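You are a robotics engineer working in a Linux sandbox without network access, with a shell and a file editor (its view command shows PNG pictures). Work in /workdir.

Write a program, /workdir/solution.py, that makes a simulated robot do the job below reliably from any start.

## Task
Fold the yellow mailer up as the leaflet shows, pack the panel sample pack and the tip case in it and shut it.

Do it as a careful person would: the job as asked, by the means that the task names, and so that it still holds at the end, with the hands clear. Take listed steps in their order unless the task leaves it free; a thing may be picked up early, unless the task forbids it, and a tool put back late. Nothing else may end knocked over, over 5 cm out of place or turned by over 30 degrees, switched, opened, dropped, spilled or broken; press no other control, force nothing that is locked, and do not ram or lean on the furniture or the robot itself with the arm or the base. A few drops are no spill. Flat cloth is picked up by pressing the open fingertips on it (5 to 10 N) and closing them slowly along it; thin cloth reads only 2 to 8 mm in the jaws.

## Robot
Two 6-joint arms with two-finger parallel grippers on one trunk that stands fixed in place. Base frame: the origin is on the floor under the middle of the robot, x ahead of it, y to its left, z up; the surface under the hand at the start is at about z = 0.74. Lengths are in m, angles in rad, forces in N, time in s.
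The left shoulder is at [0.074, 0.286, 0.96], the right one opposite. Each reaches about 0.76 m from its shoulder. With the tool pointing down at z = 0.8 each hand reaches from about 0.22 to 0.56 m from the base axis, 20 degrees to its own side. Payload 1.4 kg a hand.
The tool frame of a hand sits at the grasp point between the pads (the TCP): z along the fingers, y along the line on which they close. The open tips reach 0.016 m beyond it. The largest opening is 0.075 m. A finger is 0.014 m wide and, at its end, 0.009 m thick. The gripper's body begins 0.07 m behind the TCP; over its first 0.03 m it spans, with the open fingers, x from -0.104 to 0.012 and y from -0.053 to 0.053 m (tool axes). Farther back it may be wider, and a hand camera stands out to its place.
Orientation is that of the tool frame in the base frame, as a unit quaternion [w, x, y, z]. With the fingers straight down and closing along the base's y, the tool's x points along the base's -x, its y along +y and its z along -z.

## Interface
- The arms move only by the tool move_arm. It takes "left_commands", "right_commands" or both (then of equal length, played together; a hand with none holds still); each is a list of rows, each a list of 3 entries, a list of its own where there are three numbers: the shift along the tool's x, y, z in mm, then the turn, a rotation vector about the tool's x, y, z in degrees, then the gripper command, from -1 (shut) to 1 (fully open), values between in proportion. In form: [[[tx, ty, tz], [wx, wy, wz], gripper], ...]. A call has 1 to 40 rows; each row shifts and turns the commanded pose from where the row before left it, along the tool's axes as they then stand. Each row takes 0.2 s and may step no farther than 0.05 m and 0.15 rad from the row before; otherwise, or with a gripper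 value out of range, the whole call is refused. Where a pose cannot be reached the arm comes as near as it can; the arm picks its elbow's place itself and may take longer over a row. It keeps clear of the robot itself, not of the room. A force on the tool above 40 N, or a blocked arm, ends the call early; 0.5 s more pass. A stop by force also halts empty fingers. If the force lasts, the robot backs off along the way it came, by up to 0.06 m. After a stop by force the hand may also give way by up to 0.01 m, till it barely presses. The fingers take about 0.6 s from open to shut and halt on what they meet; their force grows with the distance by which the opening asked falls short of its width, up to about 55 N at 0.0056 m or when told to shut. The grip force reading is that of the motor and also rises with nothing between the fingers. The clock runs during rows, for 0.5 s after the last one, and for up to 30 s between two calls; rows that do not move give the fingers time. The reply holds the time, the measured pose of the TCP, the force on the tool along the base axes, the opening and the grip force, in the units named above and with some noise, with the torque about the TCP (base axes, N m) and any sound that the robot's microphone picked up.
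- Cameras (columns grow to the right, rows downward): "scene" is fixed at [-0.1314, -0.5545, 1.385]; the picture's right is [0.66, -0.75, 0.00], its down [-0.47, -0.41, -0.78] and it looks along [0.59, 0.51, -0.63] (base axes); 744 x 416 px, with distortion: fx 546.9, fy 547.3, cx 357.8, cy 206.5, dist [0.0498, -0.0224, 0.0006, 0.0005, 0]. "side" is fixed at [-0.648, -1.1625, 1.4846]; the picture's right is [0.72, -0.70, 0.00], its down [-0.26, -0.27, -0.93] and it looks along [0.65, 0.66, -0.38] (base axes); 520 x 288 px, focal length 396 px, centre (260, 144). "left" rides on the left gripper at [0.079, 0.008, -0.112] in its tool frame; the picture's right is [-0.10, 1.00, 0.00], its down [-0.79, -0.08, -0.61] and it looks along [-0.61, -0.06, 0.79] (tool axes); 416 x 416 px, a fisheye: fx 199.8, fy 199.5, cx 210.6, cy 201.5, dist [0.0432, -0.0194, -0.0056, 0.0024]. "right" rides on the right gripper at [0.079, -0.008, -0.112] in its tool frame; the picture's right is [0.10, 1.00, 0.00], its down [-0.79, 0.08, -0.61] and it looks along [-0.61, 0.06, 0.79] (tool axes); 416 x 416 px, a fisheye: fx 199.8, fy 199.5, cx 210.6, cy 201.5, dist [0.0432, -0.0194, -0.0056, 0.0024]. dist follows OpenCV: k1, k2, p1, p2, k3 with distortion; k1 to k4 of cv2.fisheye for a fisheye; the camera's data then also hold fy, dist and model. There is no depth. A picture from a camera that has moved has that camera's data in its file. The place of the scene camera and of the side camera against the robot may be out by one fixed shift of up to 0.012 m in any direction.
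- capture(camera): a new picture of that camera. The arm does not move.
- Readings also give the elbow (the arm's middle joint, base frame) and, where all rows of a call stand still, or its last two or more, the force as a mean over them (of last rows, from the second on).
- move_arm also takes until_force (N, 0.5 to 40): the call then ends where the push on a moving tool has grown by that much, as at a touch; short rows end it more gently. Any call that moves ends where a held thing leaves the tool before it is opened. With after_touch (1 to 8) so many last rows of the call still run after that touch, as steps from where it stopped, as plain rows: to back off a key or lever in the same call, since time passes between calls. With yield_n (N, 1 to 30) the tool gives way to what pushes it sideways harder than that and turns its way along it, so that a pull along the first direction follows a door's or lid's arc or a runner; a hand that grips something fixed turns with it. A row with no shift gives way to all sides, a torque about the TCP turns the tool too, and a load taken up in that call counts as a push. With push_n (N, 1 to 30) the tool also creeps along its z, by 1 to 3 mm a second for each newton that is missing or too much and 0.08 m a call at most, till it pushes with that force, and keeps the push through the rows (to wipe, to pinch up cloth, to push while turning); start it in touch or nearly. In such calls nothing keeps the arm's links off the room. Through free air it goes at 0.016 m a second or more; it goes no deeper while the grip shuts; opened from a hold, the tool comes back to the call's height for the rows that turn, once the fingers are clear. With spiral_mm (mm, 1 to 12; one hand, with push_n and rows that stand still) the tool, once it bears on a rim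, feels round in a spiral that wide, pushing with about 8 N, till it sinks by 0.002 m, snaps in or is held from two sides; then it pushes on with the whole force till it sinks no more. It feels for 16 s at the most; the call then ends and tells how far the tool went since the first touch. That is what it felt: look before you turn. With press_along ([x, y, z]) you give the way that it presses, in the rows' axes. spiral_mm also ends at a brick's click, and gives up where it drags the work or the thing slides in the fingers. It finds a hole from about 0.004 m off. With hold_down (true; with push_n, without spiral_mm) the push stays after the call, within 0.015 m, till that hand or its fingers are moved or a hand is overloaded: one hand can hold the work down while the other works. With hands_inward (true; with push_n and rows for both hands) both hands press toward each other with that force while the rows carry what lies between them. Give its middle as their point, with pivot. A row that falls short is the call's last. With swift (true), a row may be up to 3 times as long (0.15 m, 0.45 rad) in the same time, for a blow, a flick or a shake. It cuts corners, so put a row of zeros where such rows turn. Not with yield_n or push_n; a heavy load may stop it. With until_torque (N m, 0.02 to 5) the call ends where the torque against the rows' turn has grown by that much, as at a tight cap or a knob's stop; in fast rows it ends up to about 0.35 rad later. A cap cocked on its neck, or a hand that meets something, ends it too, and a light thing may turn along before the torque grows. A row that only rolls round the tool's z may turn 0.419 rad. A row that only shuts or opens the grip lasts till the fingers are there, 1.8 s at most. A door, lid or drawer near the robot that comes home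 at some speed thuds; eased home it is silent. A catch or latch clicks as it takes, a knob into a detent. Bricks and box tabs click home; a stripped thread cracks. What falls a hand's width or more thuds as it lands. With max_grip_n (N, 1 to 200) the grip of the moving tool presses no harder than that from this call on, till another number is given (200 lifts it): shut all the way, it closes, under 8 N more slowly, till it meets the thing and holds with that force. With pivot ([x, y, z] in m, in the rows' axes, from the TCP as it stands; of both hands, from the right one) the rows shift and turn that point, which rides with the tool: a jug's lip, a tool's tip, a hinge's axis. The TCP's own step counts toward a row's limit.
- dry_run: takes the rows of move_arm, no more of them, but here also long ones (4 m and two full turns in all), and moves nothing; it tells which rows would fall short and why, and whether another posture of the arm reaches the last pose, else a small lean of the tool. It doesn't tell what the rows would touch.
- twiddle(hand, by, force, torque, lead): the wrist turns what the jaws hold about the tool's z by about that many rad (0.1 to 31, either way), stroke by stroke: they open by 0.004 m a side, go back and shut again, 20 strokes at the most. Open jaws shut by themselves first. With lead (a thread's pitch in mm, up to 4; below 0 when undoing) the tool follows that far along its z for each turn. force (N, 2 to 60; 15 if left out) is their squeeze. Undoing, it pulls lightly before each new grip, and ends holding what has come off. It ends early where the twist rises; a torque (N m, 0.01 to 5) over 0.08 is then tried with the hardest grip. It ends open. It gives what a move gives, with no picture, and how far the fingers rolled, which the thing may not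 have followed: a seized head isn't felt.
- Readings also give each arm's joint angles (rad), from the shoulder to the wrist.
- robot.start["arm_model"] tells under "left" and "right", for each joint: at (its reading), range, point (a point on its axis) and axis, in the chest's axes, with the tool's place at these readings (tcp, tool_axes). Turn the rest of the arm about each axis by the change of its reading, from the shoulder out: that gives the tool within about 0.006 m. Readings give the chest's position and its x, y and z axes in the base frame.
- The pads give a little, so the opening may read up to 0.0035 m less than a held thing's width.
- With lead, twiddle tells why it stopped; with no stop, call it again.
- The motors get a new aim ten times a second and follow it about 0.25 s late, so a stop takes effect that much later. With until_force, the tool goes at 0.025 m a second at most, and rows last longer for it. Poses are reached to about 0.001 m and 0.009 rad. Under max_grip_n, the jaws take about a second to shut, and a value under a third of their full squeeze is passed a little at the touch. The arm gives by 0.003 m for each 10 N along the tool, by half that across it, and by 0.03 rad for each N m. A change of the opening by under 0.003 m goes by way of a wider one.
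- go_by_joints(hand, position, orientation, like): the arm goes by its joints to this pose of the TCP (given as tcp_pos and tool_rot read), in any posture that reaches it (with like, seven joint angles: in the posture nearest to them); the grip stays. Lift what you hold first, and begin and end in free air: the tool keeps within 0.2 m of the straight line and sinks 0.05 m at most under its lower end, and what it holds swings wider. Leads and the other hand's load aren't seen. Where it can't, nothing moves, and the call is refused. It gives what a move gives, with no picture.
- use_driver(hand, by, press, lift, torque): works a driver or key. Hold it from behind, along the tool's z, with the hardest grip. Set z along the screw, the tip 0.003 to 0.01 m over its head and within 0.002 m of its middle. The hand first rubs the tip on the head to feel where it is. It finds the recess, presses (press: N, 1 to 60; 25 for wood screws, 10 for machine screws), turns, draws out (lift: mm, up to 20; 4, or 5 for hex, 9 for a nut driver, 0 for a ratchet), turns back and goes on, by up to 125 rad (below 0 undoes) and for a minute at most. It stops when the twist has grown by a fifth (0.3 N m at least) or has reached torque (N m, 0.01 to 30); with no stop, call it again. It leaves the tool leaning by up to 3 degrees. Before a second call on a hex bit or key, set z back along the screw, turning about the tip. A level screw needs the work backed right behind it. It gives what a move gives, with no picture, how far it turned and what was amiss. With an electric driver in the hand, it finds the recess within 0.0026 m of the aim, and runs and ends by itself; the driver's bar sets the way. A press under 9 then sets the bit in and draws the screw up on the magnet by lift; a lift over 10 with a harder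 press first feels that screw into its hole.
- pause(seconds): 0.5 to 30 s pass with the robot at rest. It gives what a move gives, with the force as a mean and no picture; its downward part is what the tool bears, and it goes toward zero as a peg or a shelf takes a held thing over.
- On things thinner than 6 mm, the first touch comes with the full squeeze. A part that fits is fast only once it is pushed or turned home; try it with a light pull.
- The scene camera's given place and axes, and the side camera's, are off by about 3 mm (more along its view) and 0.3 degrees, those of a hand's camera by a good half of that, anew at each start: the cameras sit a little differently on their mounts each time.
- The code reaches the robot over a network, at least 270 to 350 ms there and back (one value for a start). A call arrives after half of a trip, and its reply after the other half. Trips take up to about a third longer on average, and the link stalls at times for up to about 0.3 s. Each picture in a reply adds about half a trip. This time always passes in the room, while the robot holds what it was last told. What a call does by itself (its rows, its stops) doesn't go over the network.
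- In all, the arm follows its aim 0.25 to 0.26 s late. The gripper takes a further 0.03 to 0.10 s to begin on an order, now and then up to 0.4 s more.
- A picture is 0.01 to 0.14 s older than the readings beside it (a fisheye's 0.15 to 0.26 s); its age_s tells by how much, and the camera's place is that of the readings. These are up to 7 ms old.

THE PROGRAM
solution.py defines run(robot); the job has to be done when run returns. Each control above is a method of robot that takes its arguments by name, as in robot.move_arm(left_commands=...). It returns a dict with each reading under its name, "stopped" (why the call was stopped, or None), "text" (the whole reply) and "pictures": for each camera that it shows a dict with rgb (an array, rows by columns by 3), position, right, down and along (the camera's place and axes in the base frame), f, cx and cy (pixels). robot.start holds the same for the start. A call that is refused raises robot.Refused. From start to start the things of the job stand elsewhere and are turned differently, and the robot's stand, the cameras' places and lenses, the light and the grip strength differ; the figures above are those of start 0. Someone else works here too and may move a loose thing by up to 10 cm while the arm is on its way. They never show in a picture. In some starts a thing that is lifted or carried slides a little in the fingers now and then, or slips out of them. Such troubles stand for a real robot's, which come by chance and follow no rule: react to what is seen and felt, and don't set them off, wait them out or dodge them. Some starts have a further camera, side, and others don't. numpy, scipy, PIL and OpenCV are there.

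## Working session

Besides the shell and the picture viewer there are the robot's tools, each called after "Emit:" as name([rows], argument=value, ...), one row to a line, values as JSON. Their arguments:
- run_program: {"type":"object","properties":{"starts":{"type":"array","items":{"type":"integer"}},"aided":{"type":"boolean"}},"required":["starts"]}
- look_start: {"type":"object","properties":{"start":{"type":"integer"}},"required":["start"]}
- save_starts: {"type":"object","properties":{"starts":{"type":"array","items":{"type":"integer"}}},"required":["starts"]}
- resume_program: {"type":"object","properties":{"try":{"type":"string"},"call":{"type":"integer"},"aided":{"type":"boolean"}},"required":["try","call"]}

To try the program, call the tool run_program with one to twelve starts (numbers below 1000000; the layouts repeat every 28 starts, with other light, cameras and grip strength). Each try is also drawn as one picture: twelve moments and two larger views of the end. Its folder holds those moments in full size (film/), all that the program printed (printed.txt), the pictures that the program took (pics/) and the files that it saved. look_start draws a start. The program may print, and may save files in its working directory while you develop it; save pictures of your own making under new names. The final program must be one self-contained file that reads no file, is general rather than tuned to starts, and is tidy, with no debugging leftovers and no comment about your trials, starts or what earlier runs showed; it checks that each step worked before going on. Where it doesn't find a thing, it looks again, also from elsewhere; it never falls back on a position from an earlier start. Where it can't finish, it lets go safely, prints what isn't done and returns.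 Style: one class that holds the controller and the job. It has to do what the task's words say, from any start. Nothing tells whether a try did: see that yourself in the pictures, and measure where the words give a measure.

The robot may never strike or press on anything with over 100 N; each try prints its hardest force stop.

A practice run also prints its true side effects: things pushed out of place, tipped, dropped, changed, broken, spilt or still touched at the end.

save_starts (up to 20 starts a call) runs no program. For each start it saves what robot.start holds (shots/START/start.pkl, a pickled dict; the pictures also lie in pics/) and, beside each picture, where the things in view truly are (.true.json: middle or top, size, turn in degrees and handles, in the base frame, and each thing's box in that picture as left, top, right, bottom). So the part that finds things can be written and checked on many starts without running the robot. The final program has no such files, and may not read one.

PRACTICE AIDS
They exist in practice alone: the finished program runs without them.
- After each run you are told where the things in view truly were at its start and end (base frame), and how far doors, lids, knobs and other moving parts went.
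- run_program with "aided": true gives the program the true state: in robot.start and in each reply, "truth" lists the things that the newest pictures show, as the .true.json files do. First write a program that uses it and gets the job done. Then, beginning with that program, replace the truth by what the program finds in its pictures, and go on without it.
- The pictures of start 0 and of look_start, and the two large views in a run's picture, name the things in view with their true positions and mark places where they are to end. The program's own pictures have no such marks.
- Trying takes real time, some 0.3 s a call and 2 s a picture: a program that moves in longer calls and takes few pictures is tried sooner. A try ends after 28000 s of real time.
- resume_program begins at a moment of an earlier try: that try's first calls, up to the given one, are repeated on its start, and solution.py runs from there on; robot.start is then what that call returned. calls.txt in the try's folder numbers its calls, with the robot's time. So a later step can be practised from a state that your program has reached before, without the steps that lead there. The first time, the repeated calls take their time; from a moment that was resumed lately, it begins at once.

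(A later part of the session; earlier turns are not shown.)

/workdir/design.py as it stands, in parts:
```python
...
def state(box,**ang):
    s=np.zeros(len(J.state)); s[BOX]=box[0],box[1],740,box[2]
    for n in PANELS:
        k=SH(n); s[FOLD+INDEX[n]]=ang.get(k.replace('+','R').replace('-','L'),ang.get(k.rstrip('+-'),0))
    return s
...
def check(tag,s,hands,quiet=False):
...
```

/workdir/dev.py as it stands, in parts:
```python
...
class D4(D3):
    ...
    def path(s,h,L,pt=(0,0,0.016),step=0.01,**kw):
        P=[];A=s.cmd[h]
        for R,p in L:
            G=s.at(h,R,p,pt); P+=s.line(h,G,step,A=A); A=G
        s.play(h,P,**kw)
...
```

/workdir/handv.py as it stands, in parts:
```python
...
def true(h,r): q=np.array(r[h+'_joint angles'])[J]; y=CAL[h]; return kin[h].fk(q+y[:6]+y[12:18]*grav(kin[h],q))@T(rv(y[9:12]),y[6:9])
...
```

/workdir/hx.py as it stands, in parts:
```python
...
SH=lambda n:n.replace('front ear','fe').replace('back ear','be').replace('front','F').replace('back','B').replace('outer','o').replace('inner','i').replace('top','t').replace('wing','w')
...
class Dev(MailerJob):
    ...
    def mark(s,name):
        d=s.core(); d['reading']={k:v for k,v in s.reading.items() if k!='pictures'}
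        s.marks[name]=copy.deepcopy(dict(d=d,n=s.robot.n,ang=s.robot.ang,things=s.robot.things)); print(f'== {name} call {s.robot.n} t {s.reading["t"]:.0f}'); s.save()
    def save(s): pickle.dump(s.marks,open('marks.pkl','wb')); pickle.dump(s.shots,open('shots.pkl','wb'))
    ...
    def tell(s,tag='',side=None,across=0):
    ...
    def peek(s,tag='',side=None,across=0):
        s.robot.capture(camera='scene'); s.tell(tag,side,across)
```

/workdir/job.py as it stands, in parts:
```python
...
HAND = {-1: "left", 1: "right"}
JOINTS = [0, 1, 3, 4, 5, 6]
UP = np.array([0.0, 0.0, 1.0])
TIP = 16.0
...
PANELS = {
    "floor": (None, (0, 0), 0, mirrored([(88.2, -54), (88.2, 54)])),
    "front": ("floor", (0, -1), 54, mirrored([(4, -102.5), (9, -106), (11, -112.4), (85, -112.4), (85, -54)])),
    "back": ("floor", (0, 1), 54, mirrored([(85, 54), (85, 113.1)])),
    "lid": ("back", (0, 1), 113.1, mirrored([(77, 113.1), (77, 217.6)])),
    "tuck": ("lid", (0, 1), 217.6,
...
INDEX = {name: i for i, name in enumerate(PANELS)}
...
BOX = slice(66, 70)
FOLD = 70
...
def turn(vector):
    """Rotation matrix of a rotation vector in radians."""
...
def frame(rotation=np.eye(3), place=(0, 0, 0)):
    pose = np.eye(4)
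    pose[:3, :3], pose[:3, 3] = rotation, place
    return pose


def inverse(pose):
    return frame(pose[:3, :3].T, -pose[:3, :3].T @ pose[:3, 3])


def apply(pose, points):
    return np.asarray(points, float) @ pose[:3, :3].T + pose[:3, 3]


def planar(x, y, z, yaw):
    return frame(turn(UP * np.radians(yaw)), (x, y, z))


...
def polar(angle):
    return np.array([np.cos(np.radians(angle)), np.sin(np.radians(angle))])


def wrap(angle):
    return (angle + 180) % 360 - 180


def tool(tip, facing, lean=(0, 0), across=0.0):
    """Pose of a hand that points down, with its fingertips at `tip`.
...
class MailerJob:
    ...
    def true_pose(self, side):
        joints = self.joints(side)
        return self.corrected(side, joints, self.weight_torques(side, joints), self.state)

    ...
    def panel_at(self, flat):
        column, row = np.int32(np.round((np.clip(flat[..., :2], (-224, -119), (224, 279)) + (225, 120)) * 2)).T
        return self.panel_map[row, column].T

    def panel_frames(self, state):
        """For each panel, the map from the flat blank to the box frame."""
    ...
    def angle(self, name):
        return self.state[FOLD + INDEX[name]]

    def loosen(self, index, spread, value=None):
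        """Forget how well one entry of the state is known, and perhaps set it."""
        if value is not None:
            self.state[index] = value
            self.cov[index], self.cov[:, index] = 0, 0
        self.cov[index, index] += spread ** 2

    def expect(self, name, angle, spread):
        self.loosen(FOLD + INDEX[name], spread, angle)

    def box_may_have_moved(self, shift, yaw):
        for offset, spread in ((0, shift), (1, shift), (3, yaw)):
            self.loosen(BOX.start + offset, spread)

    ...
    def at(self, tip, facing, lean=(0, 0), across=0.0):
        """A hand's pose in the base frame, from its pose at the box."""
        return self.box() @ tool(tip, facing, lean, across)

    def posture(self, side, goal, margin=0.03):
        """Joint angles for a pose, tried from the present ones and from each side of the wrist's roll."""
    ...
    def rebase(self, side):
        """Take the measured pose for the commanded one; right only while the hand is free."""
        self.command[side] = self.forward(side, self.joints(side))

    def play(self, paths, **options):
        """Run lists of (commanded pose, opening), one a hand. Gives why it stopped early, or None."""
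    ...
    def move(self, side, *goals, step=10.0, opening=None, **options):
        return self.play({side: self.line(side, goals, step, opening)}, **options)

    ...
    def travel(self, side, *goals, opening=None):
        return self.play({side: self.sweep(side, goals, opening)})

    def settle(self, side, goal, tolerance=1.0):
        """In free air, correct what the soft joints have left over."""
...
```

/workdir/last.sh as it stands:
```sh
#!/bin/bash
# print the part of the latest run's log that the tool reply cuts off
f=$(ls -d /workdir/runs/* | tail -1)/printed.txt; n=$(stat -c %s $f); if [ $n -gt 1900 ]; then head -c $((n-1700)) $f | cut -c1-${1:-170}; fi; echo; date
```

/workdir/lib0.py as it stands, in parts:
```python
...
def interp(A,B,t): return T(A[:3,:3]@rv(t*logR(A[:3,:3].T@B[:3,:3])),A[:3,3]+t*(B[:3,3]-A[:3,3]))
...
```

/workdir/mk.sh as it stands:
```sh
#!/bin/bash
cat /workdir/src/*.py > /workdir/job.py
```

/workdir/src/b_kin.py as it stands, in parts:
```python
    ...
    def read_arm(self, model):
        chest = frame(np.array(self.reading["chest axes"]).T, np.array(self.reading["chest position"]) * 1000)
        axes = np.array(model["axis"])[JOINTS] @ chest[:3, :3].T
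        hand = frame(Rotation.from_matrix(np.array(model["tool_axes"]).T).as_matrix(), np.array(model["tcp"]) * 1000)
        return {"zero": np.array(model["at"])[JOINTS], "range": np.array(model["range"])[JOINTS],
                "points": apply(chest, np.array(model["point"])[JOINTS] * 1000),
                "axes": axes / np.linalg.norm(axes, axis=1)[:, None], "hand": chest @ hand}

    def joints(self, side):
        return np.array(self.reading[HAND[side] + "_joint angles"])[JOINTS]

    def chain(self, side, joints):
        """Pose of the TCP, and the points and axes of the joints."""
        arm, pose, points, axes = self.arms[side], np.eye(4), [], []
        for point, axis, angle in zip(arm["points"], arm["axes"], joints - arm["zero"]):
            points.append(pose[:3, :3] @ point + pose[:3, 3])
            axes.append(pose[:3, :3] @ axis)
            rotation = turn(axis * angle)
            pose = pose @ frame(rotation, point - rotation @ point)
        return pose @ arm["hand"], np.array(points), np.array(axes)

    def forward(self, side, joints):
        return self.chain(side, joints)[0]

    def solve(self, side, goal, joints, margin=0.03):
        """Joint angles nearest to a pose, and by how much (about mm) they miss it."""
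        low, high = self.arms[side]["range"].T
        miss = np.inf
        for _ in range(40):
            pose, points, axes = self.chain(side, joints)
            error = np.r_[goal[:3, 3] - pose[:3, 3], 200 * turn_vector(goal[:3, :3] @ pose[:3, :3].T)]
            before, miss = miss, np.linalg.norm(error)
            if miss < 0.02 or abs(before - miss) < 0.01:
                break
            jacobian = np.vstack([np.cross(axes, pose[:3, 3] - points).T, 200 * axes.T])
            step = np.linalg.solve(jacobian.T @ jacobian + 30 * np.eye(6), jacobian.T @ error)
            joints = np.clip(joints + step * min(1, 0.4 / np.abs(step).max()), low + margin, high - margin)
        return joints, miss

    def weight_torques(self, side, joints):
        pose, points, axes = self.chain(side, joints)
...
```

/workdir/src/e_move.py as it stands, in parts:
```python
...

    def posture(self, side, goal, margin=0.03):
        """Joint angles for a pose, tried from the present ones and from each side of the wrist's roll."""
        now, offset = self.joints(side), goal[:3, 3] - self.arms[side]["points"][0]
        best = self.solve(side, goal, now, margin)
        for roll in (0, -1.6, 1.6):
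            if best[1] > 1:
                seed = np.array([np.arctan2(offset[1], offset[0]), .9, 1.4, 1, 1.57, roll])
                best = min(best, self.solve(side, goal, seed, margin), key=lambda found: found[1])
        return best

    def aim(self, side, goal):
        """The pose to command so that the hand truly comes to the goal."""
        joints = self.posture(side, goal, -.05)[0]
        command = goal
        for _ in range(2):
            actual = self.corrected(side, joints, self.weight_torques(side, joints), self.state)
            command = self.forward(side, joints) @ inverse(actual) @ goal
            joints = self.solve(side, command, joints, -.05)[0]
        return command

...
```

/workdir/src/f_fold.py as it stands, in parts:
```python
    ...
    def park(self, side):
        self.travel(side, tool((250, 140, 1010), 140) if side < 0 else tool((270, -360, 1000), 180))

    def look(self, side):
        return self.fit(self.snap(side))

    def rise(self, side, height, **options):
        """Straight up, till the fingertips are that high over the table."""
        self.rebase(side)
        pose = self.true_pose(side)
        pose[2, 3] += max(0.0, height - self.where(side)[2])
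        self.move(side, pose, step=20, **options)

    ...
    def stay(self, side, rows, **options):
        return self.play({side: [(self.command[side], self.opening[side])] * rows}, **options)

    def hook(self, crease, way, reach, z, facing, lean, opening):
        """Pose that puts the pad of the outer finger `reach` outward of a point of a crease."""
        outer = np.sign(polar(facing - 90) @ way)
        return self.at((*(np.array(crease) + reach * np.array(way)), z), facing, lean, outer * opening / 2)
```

View /workdir/start0/pics/000_scene.png

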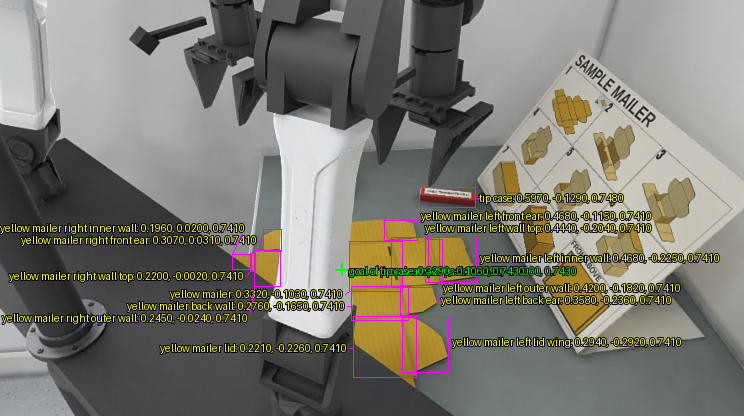

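```bash
cd /workdir && ls runs | tail -8; ls runs/040_start24 runs/040_start24/film; cat runs/040_start24/printed.txt | head -30; python3 -c "
import json
for t in json.load(open('shots/24/pics/000_scene.true.json')) if isinstance(json.load(open('shots/24/pics/000_scene.true.json')),list) else json.load(open('shots/24/pics/000_scene.true.json')).items(): print(str(t)[:330])
" | head -40
```

```text
033_start9
034_start24
035_start24
036_start24
037_start24
038_start24
039_start24
040_start24
runs/040_start24:
calls.txt
film
film.png
marks.pkl
pics
printed.txt
shots.pkl
solution.py

runs/040_start24/film:
00_76s.png
01_83s.png
02_89s.png
03_98s.png
04_99s.png
05_102s.png
06_103s.png
07_105s.png
08_107s.png
09_109s.png
10_113s.png
11_113s.png
    w58.8 g0.0 down #38 tip[  36 -113   -2] ln[-1 -2] F[ 1 -2 25] 
    w57.4 g8.3 shut #39 tip[  37 -112   -2] ln[-1 -2] F[-2 -2 23] 
    w57.3 g7.7 roll #41 tip[  36 -112    2] ln[-1  2] F[-1 -4 24] F=4
    w57.1 g14.2 roll #43 tip[  38 -112    7] ln[-1  6] F[-2 -3 26] F=8
    w56.9 g13.0 roll #45 tip[  38 -112   11] ln[-1 11] F[-1 -2 27] F=13
    w56.5 g13.5 roll #47 tip[  38 -111   16] ln[-2 16] F[-2  0 26] F=18
    w54.1 g16.4 roll #49 tip[  37 -112   22] ln[-2 21] F[-1  1 25] F=24
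    w35.3 g0.0 roll #51 tip[  36 -107   22] ln[-2 25] F[-5  6 20] dB[-1 -3  0] tilt0 F=7
rel #54 dB[-1 -3  0] tilt0 
7.2
('time_s', 0.0)
('things', [{'name': 'yellow mailer', 'centre': [0.398, -0.156, 0.741], 'size': [0.176, 0.108, 0.003], 'yaw': -148.0, 'tilt': 0, 'foot_top_z': [0.74, 0.743], 'box': [235, 216, 363, 303]}, {'name': 'panel sample pack', 'centre': [0.55, 0.115, 0.749], 'size': [0.066, 0.044, 0.018], 'yaw': 170.0, 'tilt': 0, 'foot_top_z': [0.74, 0.7
```

```bash
cd /workdir && cat > d2.py <<'E'
from design import *
for s in (1,-1):
    a=J.arms[s]; print(a['points'].round(1).tolist(),a['axes'].round(2).tolist(),a['zero'],np.degrees(a['range']).round().tolist(),a['hand'].round(2).tolist())
def mar(side,box,g):
    q,m=J.posture(side,planar(box[0],box[1],740,box[2])@g,0.0); lo,hi=J.arms[side]['range'].T
    return -m if m>1 else np.degrees(np.minimum(q-lo,hi-q)).min()
def maxroll(box,x):
    best=-9
    for r in range(0,60,5):
        if mar(1,box,tool((x,-54,2),0,(0,r),-30))<3: break
        best=r
    return best
for yaw in (-100,-115,-130,-150,-170):
    print(yaw)
    for y in (-50,-125,-200,-275):
        print('  y',y,[(maxroll((x,y,yaw),40)) for x in (280,320,360,400,440)])
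E
time python3 d2.py
```

```text
[[59.9, -300.1, 919.4], [74.2, -286.1, 960.3], [132.7, -229.3, 1211.4], [311.8, -55.1, 1246.4], [340.2, -27.5, 1172.5], [312.1, -55.0, 1137.1]] [[0.0, 0.0, 1.0], [-0.7, 0.72, 0.0], [-0.7, 0.72, 0.0], [-0.7, 0.72, 0.0], [-0.72, -0.7, -0.0], [0.0, -0.0, -1.0]] [0.8 0.3 1.4 1.5 1.6 0.8] [[-148.0, 173.0], [-88.0, 118.0], [2.0, 175.0], [-88.0, 88.0], [2.0, 178.0], [-118.0, 118.0]] [[-1.0, -0.0, 0.0, 268.58], [-0.0, 1.0, -0.0, -55.21], [-0.0, -0.0, -1.0, 1006.0], [0.0, 0.0, 0.0, 1.0]]
[[60.1, 299.9, 919.4], [78.2, 291.4, 960.3], [103.0, 279.9, 1222.9], [328.5, 174.9, 1264.5], [364.5, 158.1, 1190.6], [328.7, 174.6, 1155.2]] [[0.0, 0.0, -1.0], [0.42, 0.91, 0.0], [0.42, 0.91, 0.0], [0.42, 0.91, 0.0], [0.91, -0.42, 0.0], [0.0, 0.01, 1.0]] [0.4 0.1 1.5 1.5 1.6 0.4] [[-148.0, 173.0], [-88.0, 118.0], [2.0, 175.0], [-88.0, 88.0], [2.0, 178.0], [-118.0, 118.0]] [[-1.0, 0.01, -0.0, 284.57], [0.01, 1.0, -0.01, 173.89], [0.0, -0.01, -1.0, 1024.3], [0.0, 0.0, 0.0, 1.0]]
-100
  y -50 [55, 50, 45, 40, 30]
  y -125 [55, 55, 50, 40, 35]
  y -200 [55, 55, 50, 45, 35]
  y -275 [55, 55, 50, 45, 40]
-115
  y -50 [55, 55, 55, 45, 35]
  y -125 [55, 55, 55, 45, 40]
  y -200 [55, 55, 55, 50, 40]
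  y -275 [55, 55, 55, 45, 40]
-130
  y -50 [55, 55, 55, 55, 50]
  y -125 [55, 55, 55, 55, 50]
  y -200 [55, 55, 55, 55, 45]
  y -275 [55, 55, 55, 50, 45]
-150
  y -50 [55, 55, 55, 55, 55]
  y -125 [55, 55, 55, 55, 55]
  y -200 [55, 55, 55, 55, 55]
  y -275 [55, 55, 55, 55, 55]
-170
  y -50 [55, 55, 55, 55, 55]
  y -125 [55, 55, 55, 55, 55]
  y -200 [55, 55, 55, 55, 55]
  y -275 [55, 55, 55, 55, 55]
real	0m11.734s
user	0m5.688s
sys	0m2.530s
```

```bash
cd /workdir
cat >> src/f_fold.py <<'E'

    def downward(self, side):
        return (-self.true_pose(side)[2, :3]).tolist()

    def width(self, side):
        return self.reading[HAND[side] + "_gripper_width"] * 1000

    def touch_down(self, side, force):
        """From just above the card, come down on it softly and then press."""
        self.stay(side, 7, push_n=4, press_along=self.downward(side))
        self.stay(side, 4, push_n=force, press_along=self.downward(side))

    def lever_front(self, side, x, facing, most):
        """Pin the floor with one finger, catch the front wall's edge with the other and roll the hand."""
        reach = 58.4 * polar(self.angle("front"))
        opening = reach[0] + (1 if reach[1] < 4 else 5)
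        outer = np.sign(polar(facing - 90)[1] * -1)
        pose = lambda gap, z: self.hook((x, -54), (0, -1), reach[0] + gap, z, facing, (0, -2), opening)
        self.travel(side, pose(4, 50 + reach[1]), opening=opening)
        self.box_may_have_moved(2, 1)
        self.look(side)
        near = pose(opening - reach[0] + .6, 8)
        self.move(side, near)
        self.settle(side, near)
        self.touch_down(side, 24 if reach[1] < 4 else 16)
        self.note("down", side, outer * opening / 2)
        self.play({side: [(self.command[side], 0)] * 7}, push_n=24, max_grip_n=6)
        self.note("shut", side, outer * opening / 2)
        held = self.width(side)
        pivot = frame(place=(0, -outer * (held / 2 + 9), TIP))
        rolled = 0
        for grip in (12, 12, 12)[:most // 15]:
            start = self.command[side]
            rows = [(start @ pivot @ frame(turn((np.radians(-3 * outer * k), 0, 0))) @ inverse(pivot), 0) for k in range(1, 6)]
            self.play({side: rows}, push_n=22, max_grip_n=grip, press_along=self.downward(side))
            self.note("roll", side, outer * held / 2)
            if self.width(side) < held - 12:
                break
            rolled += 15
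        start, width = self.command[side], self.width(side)
        lift = inverse(self.true_pose(side))[:3, 2]
        self.play({side: [(start @ frame(place=lift * 6 * k), min(75, width + 4 * k)) for k in range(0, 6)]}, max_grip_n=200)
        self.rise(side, 75)
        self.expect("front", .55 * (self.angle("front") + rolled) - 2, 8)
        self.box_may_have_moved(3, 1.5)
        self.look(side)
        self.note("released")

    def note(self, *what):
        pass
E
./mk.sh
python3 - <<'E'
s=open('/workdir/hx.py').read()
if 'def note' not in s:
    s+='''    def note(s,tag='',side=None,across=0,*more):
        if side: tag+=' w%.0f g%.0f'%(s.width(side),s.reading[HAND[side]+'_grasp_force'])
        if getattr(s,'quiet',0): return s.tell(tag,side,across)
        s.peek(tag,side,across)
    def est(s):
        print('   est-true',' '.join(f'{SH(k)}:{s.angle(k):.0f}/{v:.0f}' for k,v in s.robot.ang.items() if abs(v-s.angle(k))>2.5))
'''
    open('/workdir/hx.py','w').write(s)
E
cat > solution.py <<'E'
import sys; sys.path.insert(0,'/workdir')
from hx import *
def run(robot):
  d=Dev(robot,'034','cal')
  try:
    for k in range(4):
        d.lever_front(1,35,0,45); d.est(); d.mark('r%d'%k)
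        d.expect('front',d.robot.ang['front'],2)
  finally: d.save()
E
```

```text
(no output)
```

Emit:
resume_program(try="034_start24", call=32, aided=true)

```text
start 24: the program ran to its end; ended at 199 s after 79 calls; force stops 0; side effects: none; picture: runs/041_start24/film.png
truly, at the start (base frame, m): yellow mailer middle [0.398, -0.156, 0.741], turned -148.0 degrees; panel sample pack middle [0.55, 0.115, 0.749], turned 170.0 degrees; yellow mailer inside top [0.4, -0.159, 0.743], turned -148.0 degrees; tip case middle [0.737, -0.101, 0.748], turned 7.0 degrees; yellow mailer right back ear middle [0.35, -0.283, 0.741], turned to 0.0 degrees (shut 90.0, open 0.0); yellow mailer right outer wall middle [0.299, -0.219, 0.741], turned to -0.0 degrees (shut 90.0, open 0.0); yellow mailer right wall top middle [0.271, -0.236, 0.741], turned to 0.0 degrees (shut 90.0, open 0.0); yellow mailer right inner wall middle [0.243, -0.253, 0.741], turned to 0.0 degrees (shut 90.0, open 0.0); yellow mailer right lid wing middle [0.404, -0.349, 0.741], turned to 0.0 degrees (shut 90.0, open 0.0); yellow mailer back wall middle [0.443, -0.226, 0.741], turned to -0.0 degrees (shut 90.0, open 0.0); yellow mailer left front ear middle [0.446, -0.028, 0.741], turned to -0.0 degrees (shut 90.0, open 0.0); yellow mailer lid middle [0.487, -0.295, 0.741], turned to -0.0 degrees (shut 90.0, open 0.0); yellow mailer right front ear middle [0.263, -0.144, 0.741], turned to -0.0 degrees (shut 90.0, open 0.0); yellow mailer front wall middle [0.354, -0.085, 0.741], turned to 0.0 degrees (shut 90.0, open 0.0); brake nut middle [0.223, -0.407, 0.747], turned -135.0 degrees; driver card middle [0.297, -0.46, 0.76], turned -130.0 degrees
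truly, at the end (base frame, m): yellow mailer middle [0.392, -0.149, 0.742], turned -148.0 degrees; panel sample pack middle [0.55, 0.115, 0.749], turned 170.0 degrees; yellow mailer inside top [0.394, -0.152, 0.743], turned -148.0 degrees; tip case middle [0.737, -0.101, 0.748], turned 7.0 degrees; yellow mailer front wall middle [0.353, -0.085, 0.762], turned to 45.1 degrees (shut 90.0, open 0.0); yellow mailer right front ear middle [0.261, -0.143, 0.762], turned to 0.0 degrees (shut 90.0, open 0.0); yellow mailer right outer wall middle [0.292, -0.211, 0.742], turned to 0.3 degrees (shut 90.0, open 0.0); yellow mailer left front ear middle [0.446, -0.029, 0.762], turned to 0.0 degrees (shut 90.0, open 0.0); yellow mailer right wall top middle [0.264, -0.228, 0.742], turned to -0.0 degrees (shut 90.0, open 0.0); yellow mailer back wall middle [0.436, -0.22, 0.741], turned to 0.1 degrees (shut 90.0, open 0.0); yellow mailer right inner wall middle [0.236, -0.245, 0.742], turned to -0.0 degrees (shut 90.0, open 0.0); yellow mailer left outer wall middle [0.493, -0.087, 0.742], turned to 0.1 degrees (shut 90.0, open 0.0); yellow mailer right back ear middle [0.343, -0.276, 0.742], turned to 0.0 degrees (shut 90.0, open 0.0); yellow mailer left wall top middle [0.521, -0.07, 0.742], turned to -0.1 degrees (shut 90.0, open 0.0); yellow mailer left back ear middle [0.528, -0.162, 0.742], turned to 0.1 degrees (shut 90.0, open 0.0); yellow mailer left inner wall middle [0.548, -0.053, 0.742], turned to -0.1 degrees (shut 90.0, open 0.0)
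truly, parts that move: yellow mailer right back ear turns from 90 (shut) to 0 (open) degrees: 0 at the start, 0 to 0 on the way, 0 at the end; yellow mailer right outer wall turns from 90 (shut) to 0 (open) degrees: -0 at the start, -0 to -0 on the way, 0 at the end; yellow mailer right wall top turns from 90 (shut) to 0 (open) degrees: 0 at the start, 0 to 0 on the way, 0 at the end; yellow mailer right inner wall turns from 90 (shut) to 0 (open) degrees: 0 at the start, 0 to 0 on the way, 0 at the end; yellow mailer right lid wing turns from 90 (shut) to 0 (open) degrees: 0 at the start, 0 to 0 on the way, 0 at the end; yellow mailer back wall turns from 90 (shut) to 0 (open) degrees: -0 at the start, -0 to -0 on the way, -0 at the end; yellow mailer left front ear turns from 90 (shut) to 0 (open) degrees: -0 at the start, -0 to -0 on the way, 0 at the end; yellow mailer lid turns from 90 (shut) to 0 (open) degrees: -0 at the start, -0 to -0 on the way, -0 at the end
down w59 g0 #41 tip[  33 -113   -2] ln[ 0 -2] F[-1 -1 24] 
shut w58 g8 #43 tip[  35 -113   -3] ln[ 0 -2] F[-2 -1 24] 
roll w57 g13 #45 tip[  34 -111   13] ln[-1 12] F[-1 -1 26] F=15
roll w56 g8 #47 tip[  34 -108   29] ln[-1 29] F[-1  4 24] F=32
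roll w29 g0 #49 tip[ 31 -96  37] ln[-1 44] F[ 1  7 12] dB[-1 -6  0] tilt0 F=11
released #53 
   est-true 
== r0 call 53 t 112
down w62 g0 #61 tip[  34 -117   -2] ln[ 0 -2] F[ 1  2 18] 
shut w57 g7 #63 tip[  35 -117   -2] ln[ 0 -2] F[-3 -1 18] 
roll w56 g9 #65 tip[  36 -112   11] ln[-1 12] F[-1  0 25] dB[-1 -3  1] tilt0 F=25
roll w54 g10 #67 tip[  36 -109   28] ln[-2 28] F[-2  6 23] dB[-1 -3  1] tilt0 F=42
roll w51 g10 #69 tip[  33 -101   43] ln[-2 44] F[ 1  7 20] dB[-1 -3  0] tilt0 F=58
released #73 F=26
   est-true 
== r1 call 73 t 143
down w58 g0 #82 tip[  35 -112   -2] ln[-1 -2] F[ 1  0 16] 
shut w48 g5 #84 tip[  38 -110   -4] ln[-1 -3] F[-2  0 24] F=32
roll w47 g8 #86 tip[  38 -104   10] ln[-2 12] F[-4  3 26] F=49
roll w44 g9 #88 tip[ 36 -99  23] ln[-2 28] F[-1  6 24] F=67
roll w40 g7 #90 tip[ 34 -90  35] ln[-2 43] F[-4 13 18] F=88
released #94 F=44
   est-true 
== r2 call 94 t 171
down w46 g0 #103 tip[  35 -100   -3] ln[ 0 -3] F[ 0 -1 18] 
shut w41 g6 #105 tip[ 35 -99  -3] ln[-1 -3] F[-1  1 26] 
roll w22 g5 #107 tip[ 38 -88   4] ln[-1 10] F[-2  3 24] F=83
released #111 F=45
   est-true 
== r3 call 111 t 197
```

```bash
cd /workdir && ./last.sh
```

```text
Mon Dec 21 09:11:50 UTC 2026
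```

```bash
cd /workdir
cat > d3.py <<'E'
from design import *
def keys(box,q=False):
  w=[]; c=lambda *a:w.append(check(*a,quiet=q))
  c('grip',state(box,F=90),{1:(tool((45,-54,10),0,(0,0)),0),-1:(tool((-40,90,3),180,(-30,-5)),0)})
  s=state(box); c('lift60',s,{1:(tool((45,0,103),0,(0,10)),0),-1:(tool((-40,90,3),180,(-30,-5)),0)})
  H=(tool((-180,0,3),180,(-10,0)),60)
  for b,l in ((25,55),(60,55),(100,45),(152,30)):
    y,z=polar(b)*120+polar(b-90)*(25 if b<90 else 8); c('B%d'%b,state(box,B=b,F=45),{-1:H,1:(tool((100,54+y,z),-90,(l,0)),0)})
  for S in (1,-1):
    H=(tool((-S*40,-54,22),90+90*S,(-S*30,0)),0)
    c('bear0',state(box,B=85,F=90),{-S:H,S:(tool((S*120,70,35),90-90*S,(S*20,-10)),0)})
    c('bear160',state(box,B=85,F=90),{-S:H,S:(tool((S*52,35,35),90-90*S,(S*10,-22)),0)})
    c('chain0',state(box,B=85,F=90),{-S:H,S:(tool((S*195,0,15),-90,(S*45,0)),0)})
    c('wrap',state(box,B=85,F=90),{-S:H,S:(tool((S*66,0,60),-90,(S*20,0)),48)})
    c('pinch',state(box,B=85,F=90),{-S:H,S:(tool((S*85,0,15),-90,(0,0)),8)})
  return w
if __name__=='__main__':
  keys((340,-140,-105))
  for b in ((320,-100,-95),(360,-100,-95),(340,-180,-95),(340,-180,-110),(380,-160,-110),(330,-120,-120)): print(b,np.array(keys(b,1)).astype(int))
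E
python3 d3.py
```

```text
grip | r miss0 j2:44 roll-38 card2(F) z61 plate57 wall272 | l miss0 j3:50 roll-56 card39(B) z41 plate200 wall517 | hands28
lift60 | r miss0 j3:29 roll-49 card149(floor) z150 plate124 wall328 | l miss0 j3:50 roll-56 card39(B) z41 plate200 wall517 | hands-12
B25 | l miss0 j3:50 roll-64 card48(fe-) z51 plate148 wall585 | r miss0 j4:33 roll-5 card12(w+) z34 plate188 wall225 | hands233
B60 | l miss0 j3:50 roll-64 card38(be-) z51 plate148 wall585 | r miss0 j4:33 roll-5 card13(w+) z97 plate152 wall198 | hands205
B100 | l miss0 j3:50 roll-64 card1(w-) z51 plate148 wall585 | r miss0 j4:43 roll-0 card20(w+) z143 plate85 wall152 | hands190
B152 | l miss0 j3:50 roll-64 card17(w-) z51 plate148 wall585 | r miss0 j2:30 roll11 card37(w+) z99 plate52 wall121 | hands192
bear0 | l miss0 j4:65 roll-48 card2(F) z61 plate70 wall422 | r miss0 j2:39 roll-70 card1(w+) z76 plate130 wall209 | hands44
bear160 | l miss0 j4:65 roll-48 card2(F) z61 plate70 wall422 | r miss0 j2:34 roll-48 card13(w+) z74 plate96 wall276 | hands-3
chain0 | l miss0 j4:65 roll-48 card2(F) z61 plate70 wall422 | r miss0 j4:46 roll-27 card50(i+) z38 plate1 wall6 | hands214
wrap | l miss0 j4:65 roll-48 card2(F) z61 plate70 wall422 | r miss0 j2:45 roll21 card1(w+) z94 plate61 wall218 | hands40
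pinch | l miss0 j4:65 roll-48 card2(F) z61 plate70 wall422 | r miss0 j2:50 roll28 card0(w+) z66 plate55 wall234 | hands31
bear0 | r miss0 j2:23 roll-48 card2(F) z61 plate44 wall208 | l miss0 j3:54 roll-61 card1(w-) z76 plate186 wall571 | hands44
bear160 | r miss0 j2:23 roll-48 card2(F) z61 plate44 wall208 | l miss0 j3:63 roll-50 card13(w-) z74 plate108 wall415 | hands-3
chain0 | r miss0 j2:23 roll-48 card2(F) z61 plate44 wall208 | l miss0 j4:43 roll5 card50(i-) z38 plate154 wall720 | hands214
wrap | r miss0 j2:23 roll-48 card2(F) z61 plate44 wall208 | l miss0 j3:39 roll29 card1(w-) z94 plate109 wall468 | hands40
pinch | r miss0 j2:23 roll-48 card2(F) z61 plate44 wall208 | l miss0 j3:25 roll32 card0(lid) z66 plate103 wall443 | hands31
(320, -100, -95) [ 17 -23  33  33  43  33  33 -13  21  30  21  24 -12  24  24  21]
(360, -100, -95) [ 17 -23  30  31  41  42  33 -13  45  30  21  33 -12  33  30  21]
(340, -180, -95) [ 13 -25  12  14  27  42  30 -13  31  30  21  26 -12  26  26  20]
(340, -180, -110) [ -5 -23  33  33  41  28  33 -13 -26  30  21  19 -12  19  19  -8]
(380, -160, -110) [-20 -21  33  33  36  35  33 -13   5  30  21  29 -12  29  12 -20]
(330, -120, -120) [ 17 -20  33  33  32   5  27 -13 -29  30  21   2 -12   2   2   2]
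```

```bash
cd /workdir && cat >> src/f_fold.py <<'E'

    def grip_front(self, side, x=45, lean=0, z=12):
        """Take the front wall between the pads from above; it comes upright as they close."""
        reach, facing = 58.4 * polar(self.angle("front")), 90 - 90 * side
        tip = lambda middle, height: (side * x + side * (height - z) * np.tan(np.radians(lean)), -54 - middle, height)
        opening = min(75, reach[0] + 24)
        middle = reach[0] / 2 + 2
        self.travel(side, self.at(tip(middle, 85), facing, (side * lean, -8)), opening=opening)
        self.box_may_have_moved(2, 1)
        self.look(side)
        down = self.at(tip(middle, z), facing, (side * lean, -8))
        self.move(side, down)
        self.settle(side, down, 2)
        self.note("astride", side)
        shares = np.linspace(0, 1, 9)[1:]
        goals = [(self.at(tip(middle * min(1, (1 - s) * opening / (2 * middle)), z), facing, (side * lean, -8 * (1 - s))), opening * (1 - s)) for s in shares]
        self.move(side, *goals, goals[-1], goals[-1], max_grip_n=200)
        self.expect("front", 90, 4)
        self.box_may_have_moved(3, 2)
        self.look(side)
        self.note("gripped", side)

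    def carry(self, side, place):
        """Slide the box, which the hand holds by its front wall, to a place (x, y, yaw)."""
        self.rebase(side)
        hold, start = inverse(self.box()) @ self.true_pose(side), self.state[BOX].copy()
        change = np.array([place[0] - start[0], place[1] - start[1], 0, wrap(place[2] - start[3])])
        lifted = start + (0, 0, 5, 0)
        count = int(abs(change[3]) / 15) + 1
        goals = [planar(*lifted + change * k / count) @ hold for k in range(count + 1)] + [planar(*start + change) @ hold]
        self.move(side, *goals, step=12)
        self.placed(side, hold)

    def placed(self, side, hold):
        """Take the box's place from the hand that holds it, and check it in a picture."""
        box = self.true_pose(side) @ inverse(hold)
        for offset, value, spread in ((0, box[0, 3], 4), (1, box[1, 3], 4), (3, np.degrees(np.arctan2(box[1, 0], box[0, 0])), 2.5)):
            self.loosen(BOX.start + offset, spread, value)
        self.look(side)
E
./mk.sh
cat > solution.py <<'E'
import sys; sys.path.insert(0,'/workdir')
from hx import *
def run(robot):
  d=Dev(robot,'041','r2')
  try:
    d.grip_front(1,55,20); d.est()
    d.carry(1,(350,-140,-105)); d.note('carried',1); d.est(); d.mark('carried')
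    d.hold(-1,(-55,90),180,(-35,-5),15); d.note('H',-1)
    d.rebase(1); P=inverse(d.box())@d.true_pose(1)
    def lifted(b):
        R=frame(turn((np.radians(b/5)*-1,0,0))); c=np.array([0,-54,0]); y,z=polar(b)*108
        return d.box()@frame(place=(0,54-y,z))@R@frame(place=-c)@P
    for bs in ((5,10,20),(30,40),(50,60)):
        d.move(1,*[lifted(b) for b in bs],step=6); d.note('lift',1); d.tell('  H',-1)
    d.rise(-1,100); d.park(-1); d.note('Hoff',1)
    d.move(1,*[lifted(b) for b in (50,40,30,20,10,0)],step=8); d.note('down',1)
    d.expect('back',28,6); d.placed(1,P); d.est(); d.mark('lifted')
  finally: d.save()
E
```

```text
(no output)
```

Emit:
resume_program(try="041_start24", call=94, aided=true)

```text
start 24: the program ran to its end; ended at 220 s after 34 calls; force stops 1, the hardest at 53 N; side effects: sb box front is still touched; picture: runs/042_start24/film.png
truly, at the start (base frame, m): yellow mailer middle [0.398, -0.156, 0.741], turned -148.0 degrees; panel sample pack middle [0.55, 0.115, 0.749], turned 170.0 degrees; yellow mailer inside top [0.4, -0.159, 0.743], turned -148.0 degrees; tip case middle [0.737, -0.101, 0.748], turned 7.0 degrees; yellow mailer right back ear middle [0.35, -0.283, 0.741], turned to 0.0 degrees (shut 90.0, open 0.0); yellow mailer right outer wall middle [0.299, -0.219, 0.741], turned to -0.0 degrees (shut 90.0, open 0.0); yellow mailer right wall top middle [0.271, -0.236, 0.741], turned to 0.0 degrees (shut 90.0, open 0.0); yellow mailer right inner wall middle [0.243, -0.253, 0.741], turned to 0.0 degrees (shut 90.0, open 0.0); yellow mailer right lid wing middle [0.404, -0.349, 0.741], turned to 0.0 degrees (shut 90.0, open 0.0); yellow mailer back wall middle [0.443, -0.226, 0.741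], turned to -0.0 degrees (shut 90.0, open 0.0); yellow mailer left front ear middle [0.446, -0.028, 0.741], turned to -0.0 degrees (shut 90.0, open 0.0); yellow mailer lid middle [0.487, -0.295, 0.741], turned to -0.0 degrees (shut 90.0, open 0.0); yellow mailer right front ear middle [0.263, -0.144, 0.741], turned to -0.0 degrees (shut 90.0, open 0.0); yellow mailer front wall middle [0.354, -0.085, 0.741], turned to 0.0 degrees (shut 90.0, open 0.0); brake nut middle [0.223, -0.407, 0.747], turned -135.0 degrees; driver card middle [0.297, -0.46, 0.76], turned -130.0 degrees
truly, at the end (base frame, m): yellow mailer middle [0.367, -0.142, 0.742], turned -108.0 degrees; panel sample pack middle [0.55, 0.115, 0.749], turned 170.0 degrees; yellow mailer inside top [0.371, -0.143, 0.743], turned -108.0 degrees; tip case middle [0.737, -0.101, 0.748], turned 7.0 degrees; yellow mailer right front ear middle [0.277, -0.227, 0.769], turned to 0.0 degrees (shut 90.0, open 0.0); yellow mailer front wall middle [0.31, -0.123, 0.77], turned to 79.1 degrees (shut 90.0, open 0.0); yellow mailer right outer wall middle [0.33, -0.254, 0.742], turned to 0.3 degrees (shut 90.0, open 0.0); yellow mailer right wall top middle [0.32, -0.285, 0.742], turned to -0.0 degrees (shut 90.0, open 0.0); yellow mailer right inner wall middle [0.31, -0.316, 0.742], turned to -0.1 degrees (shut 90.0, open 0.0); yellow mailer right back ear middle [0.41, -0.27, 0.749], turned to 1.2 degrees (shut 90.0, open 0.0); yellow mailer back wall middle [0.445, -0.167, 0.749], turned to 15.2 degrees (shut 90.0, open 0.0); yellow mailer left front ear middle [0.344, -0.02, 0.769], turned to -0.5 degrees (shut 90.0, open 0.0); yellow mailer left outer wall middle [0.403, -0.03, 0.742], turned to 0.9 degrees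 (shut 90.0, open 0.0); yellow mailer right lid wing middle [0.49, -0.286, 0.771], turned to 1.0 degrees (shut 90.0, open 0.0); yellow mailer left back ear middle [0.477, -0.063, 0.749], turned to 1.4 degrees (shut 90.0, open 0.0); yellow mailer left wall top middle [0.413, 0.002, 0.743], turned to -0.0 degrees (shut 90.0, open 0.0)
truly, parts that move: yellow mailer right back ear turns from 90 (shut) to 0 (open) degrees: 0 at the start, 0 to 0 on the way, 0 at the end; yellow mailer right outer wall turns from 90 (shut) to 0 (open) degrees: -0 at the start, -0 to -0 on the way, 0 at the end; yellow mailer right wall top turns from 90 (shut) to 0 (open) degrees: 0 at the start, 0 to 0 on the way, 0 at the end; yellow mailer right inner wall turns from 90 (shut) to 0 (open) degrees: 0 at the start, 0 to 0 on the way, -0 at the end; yellow mailer right lid wing turns from 90 (shut) to 0 (open) degrees: 0 at the start, 0 to 0 on the way, 0 at the end; yellow mailer back wall turns from 90 (shut) to 0 (open) degrees: -0 at the start, -0 to -0 on the way, -0 at the end; yellow mailer left front ear turns from 90 (shut) to 0 (open) degrees: -0 at the start, -0 to -0 on the way, 0 at the end; yellow mailer lid turns from 90 (shut) to 0 (open) degrees: -0 at the start, -0 to -0 on the way, -0 at the end
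  SHORT#97 right row 7 (row 7: the arm would meet the robot's body; short by 0.008 m and 0.0 rad)
  SHORT#98 right row 1 (row 1: the arm would meet the robot's body; short by 0.01 m and 0.0 rad)
  SHORT#99 right row 1 (row 1: the arm would meet the robot's body; short by 0.009 m and 0.0 rad)
  SHORT#100 right row 1 (row 1: the arm would meet the robot's body; short by 0.01 m and 0.0 rad)
astride w65 g0 #101 tip[ 60 -73  29] ln[21 -8] F[ 1 -1  1] F=40
  SHORT#102 right row 1 (row 1: the arm would meet the robot's body; short by 0.01 m and 0.017 rad)
gripped w61 g0 #104 tip[ 60 -73  29] ln[21 -8] F[3 1 0] 
   est-true F:90/40
carried w2 g50 #107 tip[ 57 -64  47] ln[31 -9] F[ 0 -8 25] F=80
   est-true F:90/80
== carried call 107 t 186
H w0 g37 #116 tip[-54  88   5] ln[-36  -5] F[-5 -2 18] 
lift w2 g50 #118 tip[ 68 -48  76] ln[27 -7] F[-4  2 -4] dB[8 6 4] tilt13 B=12 F=67
  H #118 tip[-51  89   4] ln[-37  -5] F[-5 -6 16] dB[8 6 4] tilt13 
lift w2 g50 #120 tip[ 70 -30 104] ln[26 -2] F[-2 -2 -3] dB[10 12  5] tilt28 B=28 F=58
  H #120 tip[-51  89   4] ln[-37  -5] F[-4 -3 17] dB[10 12  5] tilt28 
lift w2 g51 #122 tip[ 70  -7 125] ln[25  4] F[-2 -4 -3] dB[10 21  5] tilt42 B=42 F=51
  H #122 tip[-50  90   4] ln[-37  -5] F[-4 -5 16] dB[10 21  5] tilt42 
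Hoff w2 g50 #125 tip[ 81  -5 124] ln[22  3] F[ 1 -1  1] dB[29 33  1] tilt33 B=28 F=60 w-=2
  STOP#126 stopped in row 18 (right hand): the force on the tool passed its limit at 53 N (the readings are from after th
down w2 g50 #127 tip[ 89 -57  50] ln[ 23 -10] F[1 1 4] dB[37  5 -1] tilt0 B=15 F=79
   est-true 
== lifted call 128 t 219
```

```bash
cd /workdir && ./last.sh
```

```text
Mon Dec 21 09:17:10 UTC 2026
```

```bash
cd /workdir && python3 - <<'E'
s=open('src/b_kin.py').read()
s=s.replace('''        return {"zero": np.array(model["at"])[JOINTS], "range": np.array(model["range"])[JOINTS],
                "points": apply(chest, np.array(model["point"])[JOINTS] * 1000),
                "axes": axes / np.linalg.norm(axes, axis=1)[:, None], "hand": chest @ hand}
''','''        return {"zero": np.array(model["at"])[JOINTS], "range": np.array(model["range"])[JOINTS],
                "points": apply(chest, np.array(model["point"])[JOINTS] * 1000),
                "axes": axes / np.linalg.norm(axes, axis=1)[:, None], "hand": chest @ hand}

    def linkage(self, side, poses):
        """For any number of poses: the angles between the arm's links, and the places of its elbow and wrist."""
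        arm = self.arms[side]
        foot, shoulder, elbow, knuckle, cross, flange = arm["points"]
        wrist = flange + arm["axes"][5] * ((cross - flange) @ arm["axes"][5])
        upper, fore, last = (np.linalg.norm(v) for v in (elbow - shoulder, knuckle - elbow, wrist - knuckle))
        wrist = poses[..., :3, :3] @ apply(inverse(arm["hand"]), wrist) + poses[..., :3, 3]
        heading = np.arctan2(wrist[..., 1] - foot[1], wrist[..., 0] - foot[0])
        out = np.stack([np.cos(heading), np.sin(heading), 0 * heading], -1)
        left, pointing = np.cross(UP, out), poses[..., :3, 2]
        pitch = np.arctan2((pointing * out).sum(-1), -pointing[..., 2]) - np.pi / 2
        shoulder = foot + out * np.linalg.norm((shoulder - foot)[:2]) + UP * (shoulder - foot)[2]
        far = ((wrist - shoulder) * out).sum(-1) - last * np.cos(pitch)
        high = (wrist - shoulder)[..., 2] - last * np.sin(pitch)
        span = np.hypot(far, high)
        bend = np.arccos(np.clip((span ** 2 - upper ** 2 - fore ** 2) / (2 * upper * fore), -1, 1))
        rise = np.arctan2(high, far) + np.arctan2(fore * np.sin(bend), upper + fore * np.cos(bend))
        back = np.cross(left, pointing)
        roll = np.arctan2(-(poses[..., :3, 1] * back).sum(-1), (poses[..., :3, 0] * back).sum(-1))
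        angles = [heading, rise, bend, pitch - rise + bend, np.arcsin((pointing * left).sum(-1)), roll]
        elbow = shoulder + upper * (out * np.cos(rise)[..., None] + UP * np.sin(rise)[..., None])
        return np.stack(angles, -1), elbow, wrist

    def postures(self, side, poses):
        """Joint angles for any number of poses, whether or not they are within the joints' ranges."""
        arm = self.arms[side]
        if "signs" not in arm:
            arm["angles"] = self.linkage(side, arm["hand"])[0]
            nudged = np.array([self.forward(side, arm["zero"] + .02 * step) for step in np.eye(6)])
            arm["signs"] = np.sign(np.diag(self.linkage(side, nudged)[0] - arm["angles"]))
        return arm["zero"] + arm["signs"] * (self.linkage(side, poses)[0] - arm["angles"])
''')
open('src/b_kin.py','w').write(s)
s=open('src/e_move.py').read()
a=s.index('    def posture(self'); b=s.index('    def aim(')
s=s[:a]+'''    def posture(self, side, goal, margin=0.03):
        return self.solve(side, goal, self.postures(side, goal), margin)

'''+s[b:]
open('src/e_move.py','w').write(s)
E
./mk.sh; cat > t6.py <<'E'
from design import *
rng=np.random.default_rng(0)
for s in (1,-1):
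    lo,hi=J.arms[s]['range'].T
    Q=np.array([[.5*s,.9,1.4,.6,1.57,0]])+rng.uniform(-1,1,(200,6))*[.7,.6,.7,.8,.9,2]
    P=np.array([J.forward(s,q) for q in Q]); E=np.degrees(np.abs(J.postures(s,P)-Q)); print(np.percentile(E,[50,95,100],axis=0))
t=time.time(); J.postures(1,np.repeat(P,500,0)); print(time.time()-t)
E
python3 t6.py
```

```text
[[0. 0. 0. 0. 0. 0.]
 [0. 0. 0. 0. 0. 0.]
 [0. 0. 0. 0. 0. 0.]]
[[0.  0.  0.  0.  0.  0. ]
 [0.  0.  0.  0.  0.  0. ]
 [0.  0.  0.1 0.  0.  0. ]]
1.6904809474945068
```

View /workdir/runs/042_start24/film.png

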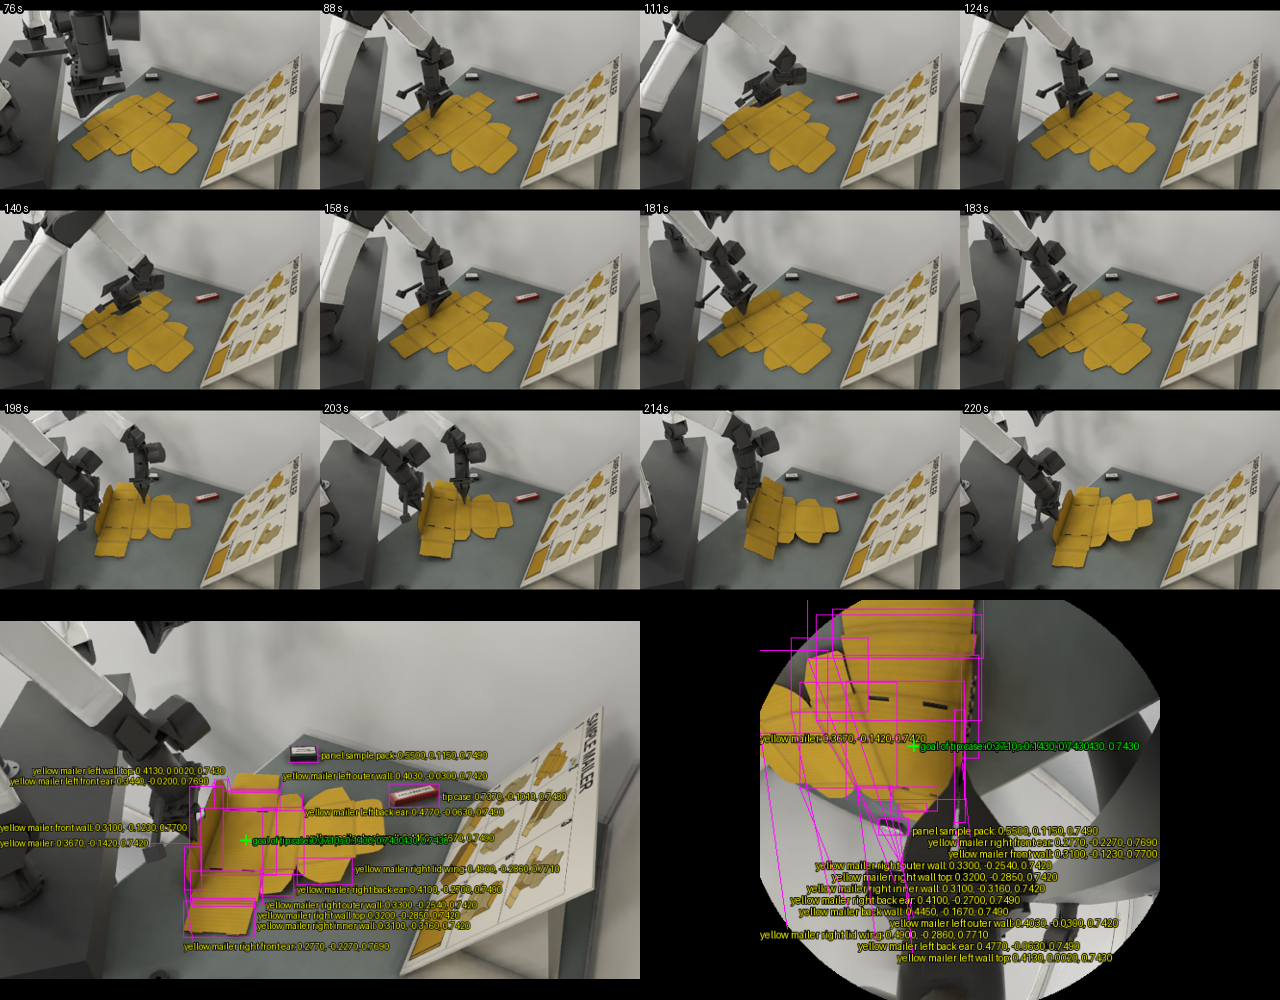

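```bash
cd /workdir
cat >> src/f_fold.py <<'E'

    def touching(self, name, angle, flat, facing, lean, opening=0):
        """Pose of a hand whose fingers touch a panel's outer face, with their tip over a point of the flat blank."""
        state = self.state.copy()
        state[FOLD + INDEX[name]] = angle
        panel = self.panel_frames(state)[INDEX[name]]
        pose = tool(apply(panel, (*flat, 0)), facing, lean)
        points = apply(inverse(panel) @ pose, self.finger_points(opening))
        family = [INDEX[other] for other in PANELS if self.hangs_on(other, name)]
        pose[:3, 3] -= panel[:3, 2] * points[np.isin(self.panel_at(points), family), 2].max()
        return self.box() @ pose

    def hangs_on(self, name, ancestor):
        return name is not None and (name == ancestor or self.hangs_on(PANELS[name][0], ancestor))

    @staticmethod
    def finger_points(opening):
        up, wide, thick = np.meshgrid(np.linspace(0, 1, 43), np.linspace(0, 1, 7), (-1, 1))
        low, high = -7 - 78 * up, 7 + 5 * up
        return np.stack([low + (high - low) * wide, thick * (opening / 2 + 9 + 14 * up), TIP - 84 * up], -1).reshape(-1, 3)

    def let_go(self, side, opening=45, height=90):
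        self.play({side: [(self.command[side], opening)] * 3})
        self.rise(side, height)
E
./mk.sh
cat > solution.py <<'E'
import sys; sys.path.insert(0,'/workdir')
from hx import *
def run(robot):
  d=Dev(robot,'041','r2')
  try:
    d.grip_front(1,50,0,20); d.est()
    d.carry(1,(350,-140,-105)); d.note('carried',1); d.est(); d.mark('carried')
    d.hold(-1,(-60,90),180,(-38,0),15); d.note('H',-1)
    d.rebase(1); P=inverse(d.box())@d.true_pose(1)
    def lifted(b):
        R=frame(turn((np.radians(b/4)*-1,0,0))); c=np.array([0,-54,0]); y,z=polar(b)*108
        return d.box()@frame(place=(0,54-y,z)+c*0)@R@frame(place=-c)@P
    for bs in ((5,10,20),(30,40,50),(60,66),(55,45,35)):
        d.move(1,*[lifted(b) for b in bs],step=6); d.note('lift',1); d.tell('  H',-1)
    d.rebase(-1); d.move(-1,d.at((-100,90,70),180,(-38,0))); d.park(-1); d.note('Hoff',1)
    d.move(1,*[lifted(b) for b in (30,20,10,1)],step=8); d.note('down',1)
    d.expect('back',28,6); d.placed(1,P); d.est(); d.let_go(1,60); d.expect('front',47,5); d.box_may_have_moved(3,2); d.look(1); d.note('free'); d.est(); d.mark('lifted')
    d.hold(-1,(-180,0),180,(-10,0),18,60); d.note('H',-1)
    b0=d.angle('back'); T=lambda b,l=55:d.touching('back',b,(98,178),-90,(l,0))
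    g=T(b0-3); out=frame(place=d.box()[:3,0]*55)@g
    d.travel(1,frame(place=(0,0,60))@out,opening=0); d.move(1,out,g); d.note('under',1)
    for bs in ((35,45),(55,65,75),(85,95,105),(115,125,135),(145,155)):
        d.move(1,*[T(b,np.interp(b,(70,150),(55,30))) for b in bs],step=8); d.note('push',1)
    d.move(1,*[T(b,np.interp(b,(70,150),(55,30))) for b in (140,125,110,95,80,70)]); d.note('back',1)
    d.expect('back',83,6); d.rebase(1); d.move(1,frame(place=d.box()[:3,0]*70)@d.true_pose(1)); d.look(1); d.est(); d.mark('B')
  finally: d.save()
E
```

```text
(no output)
```

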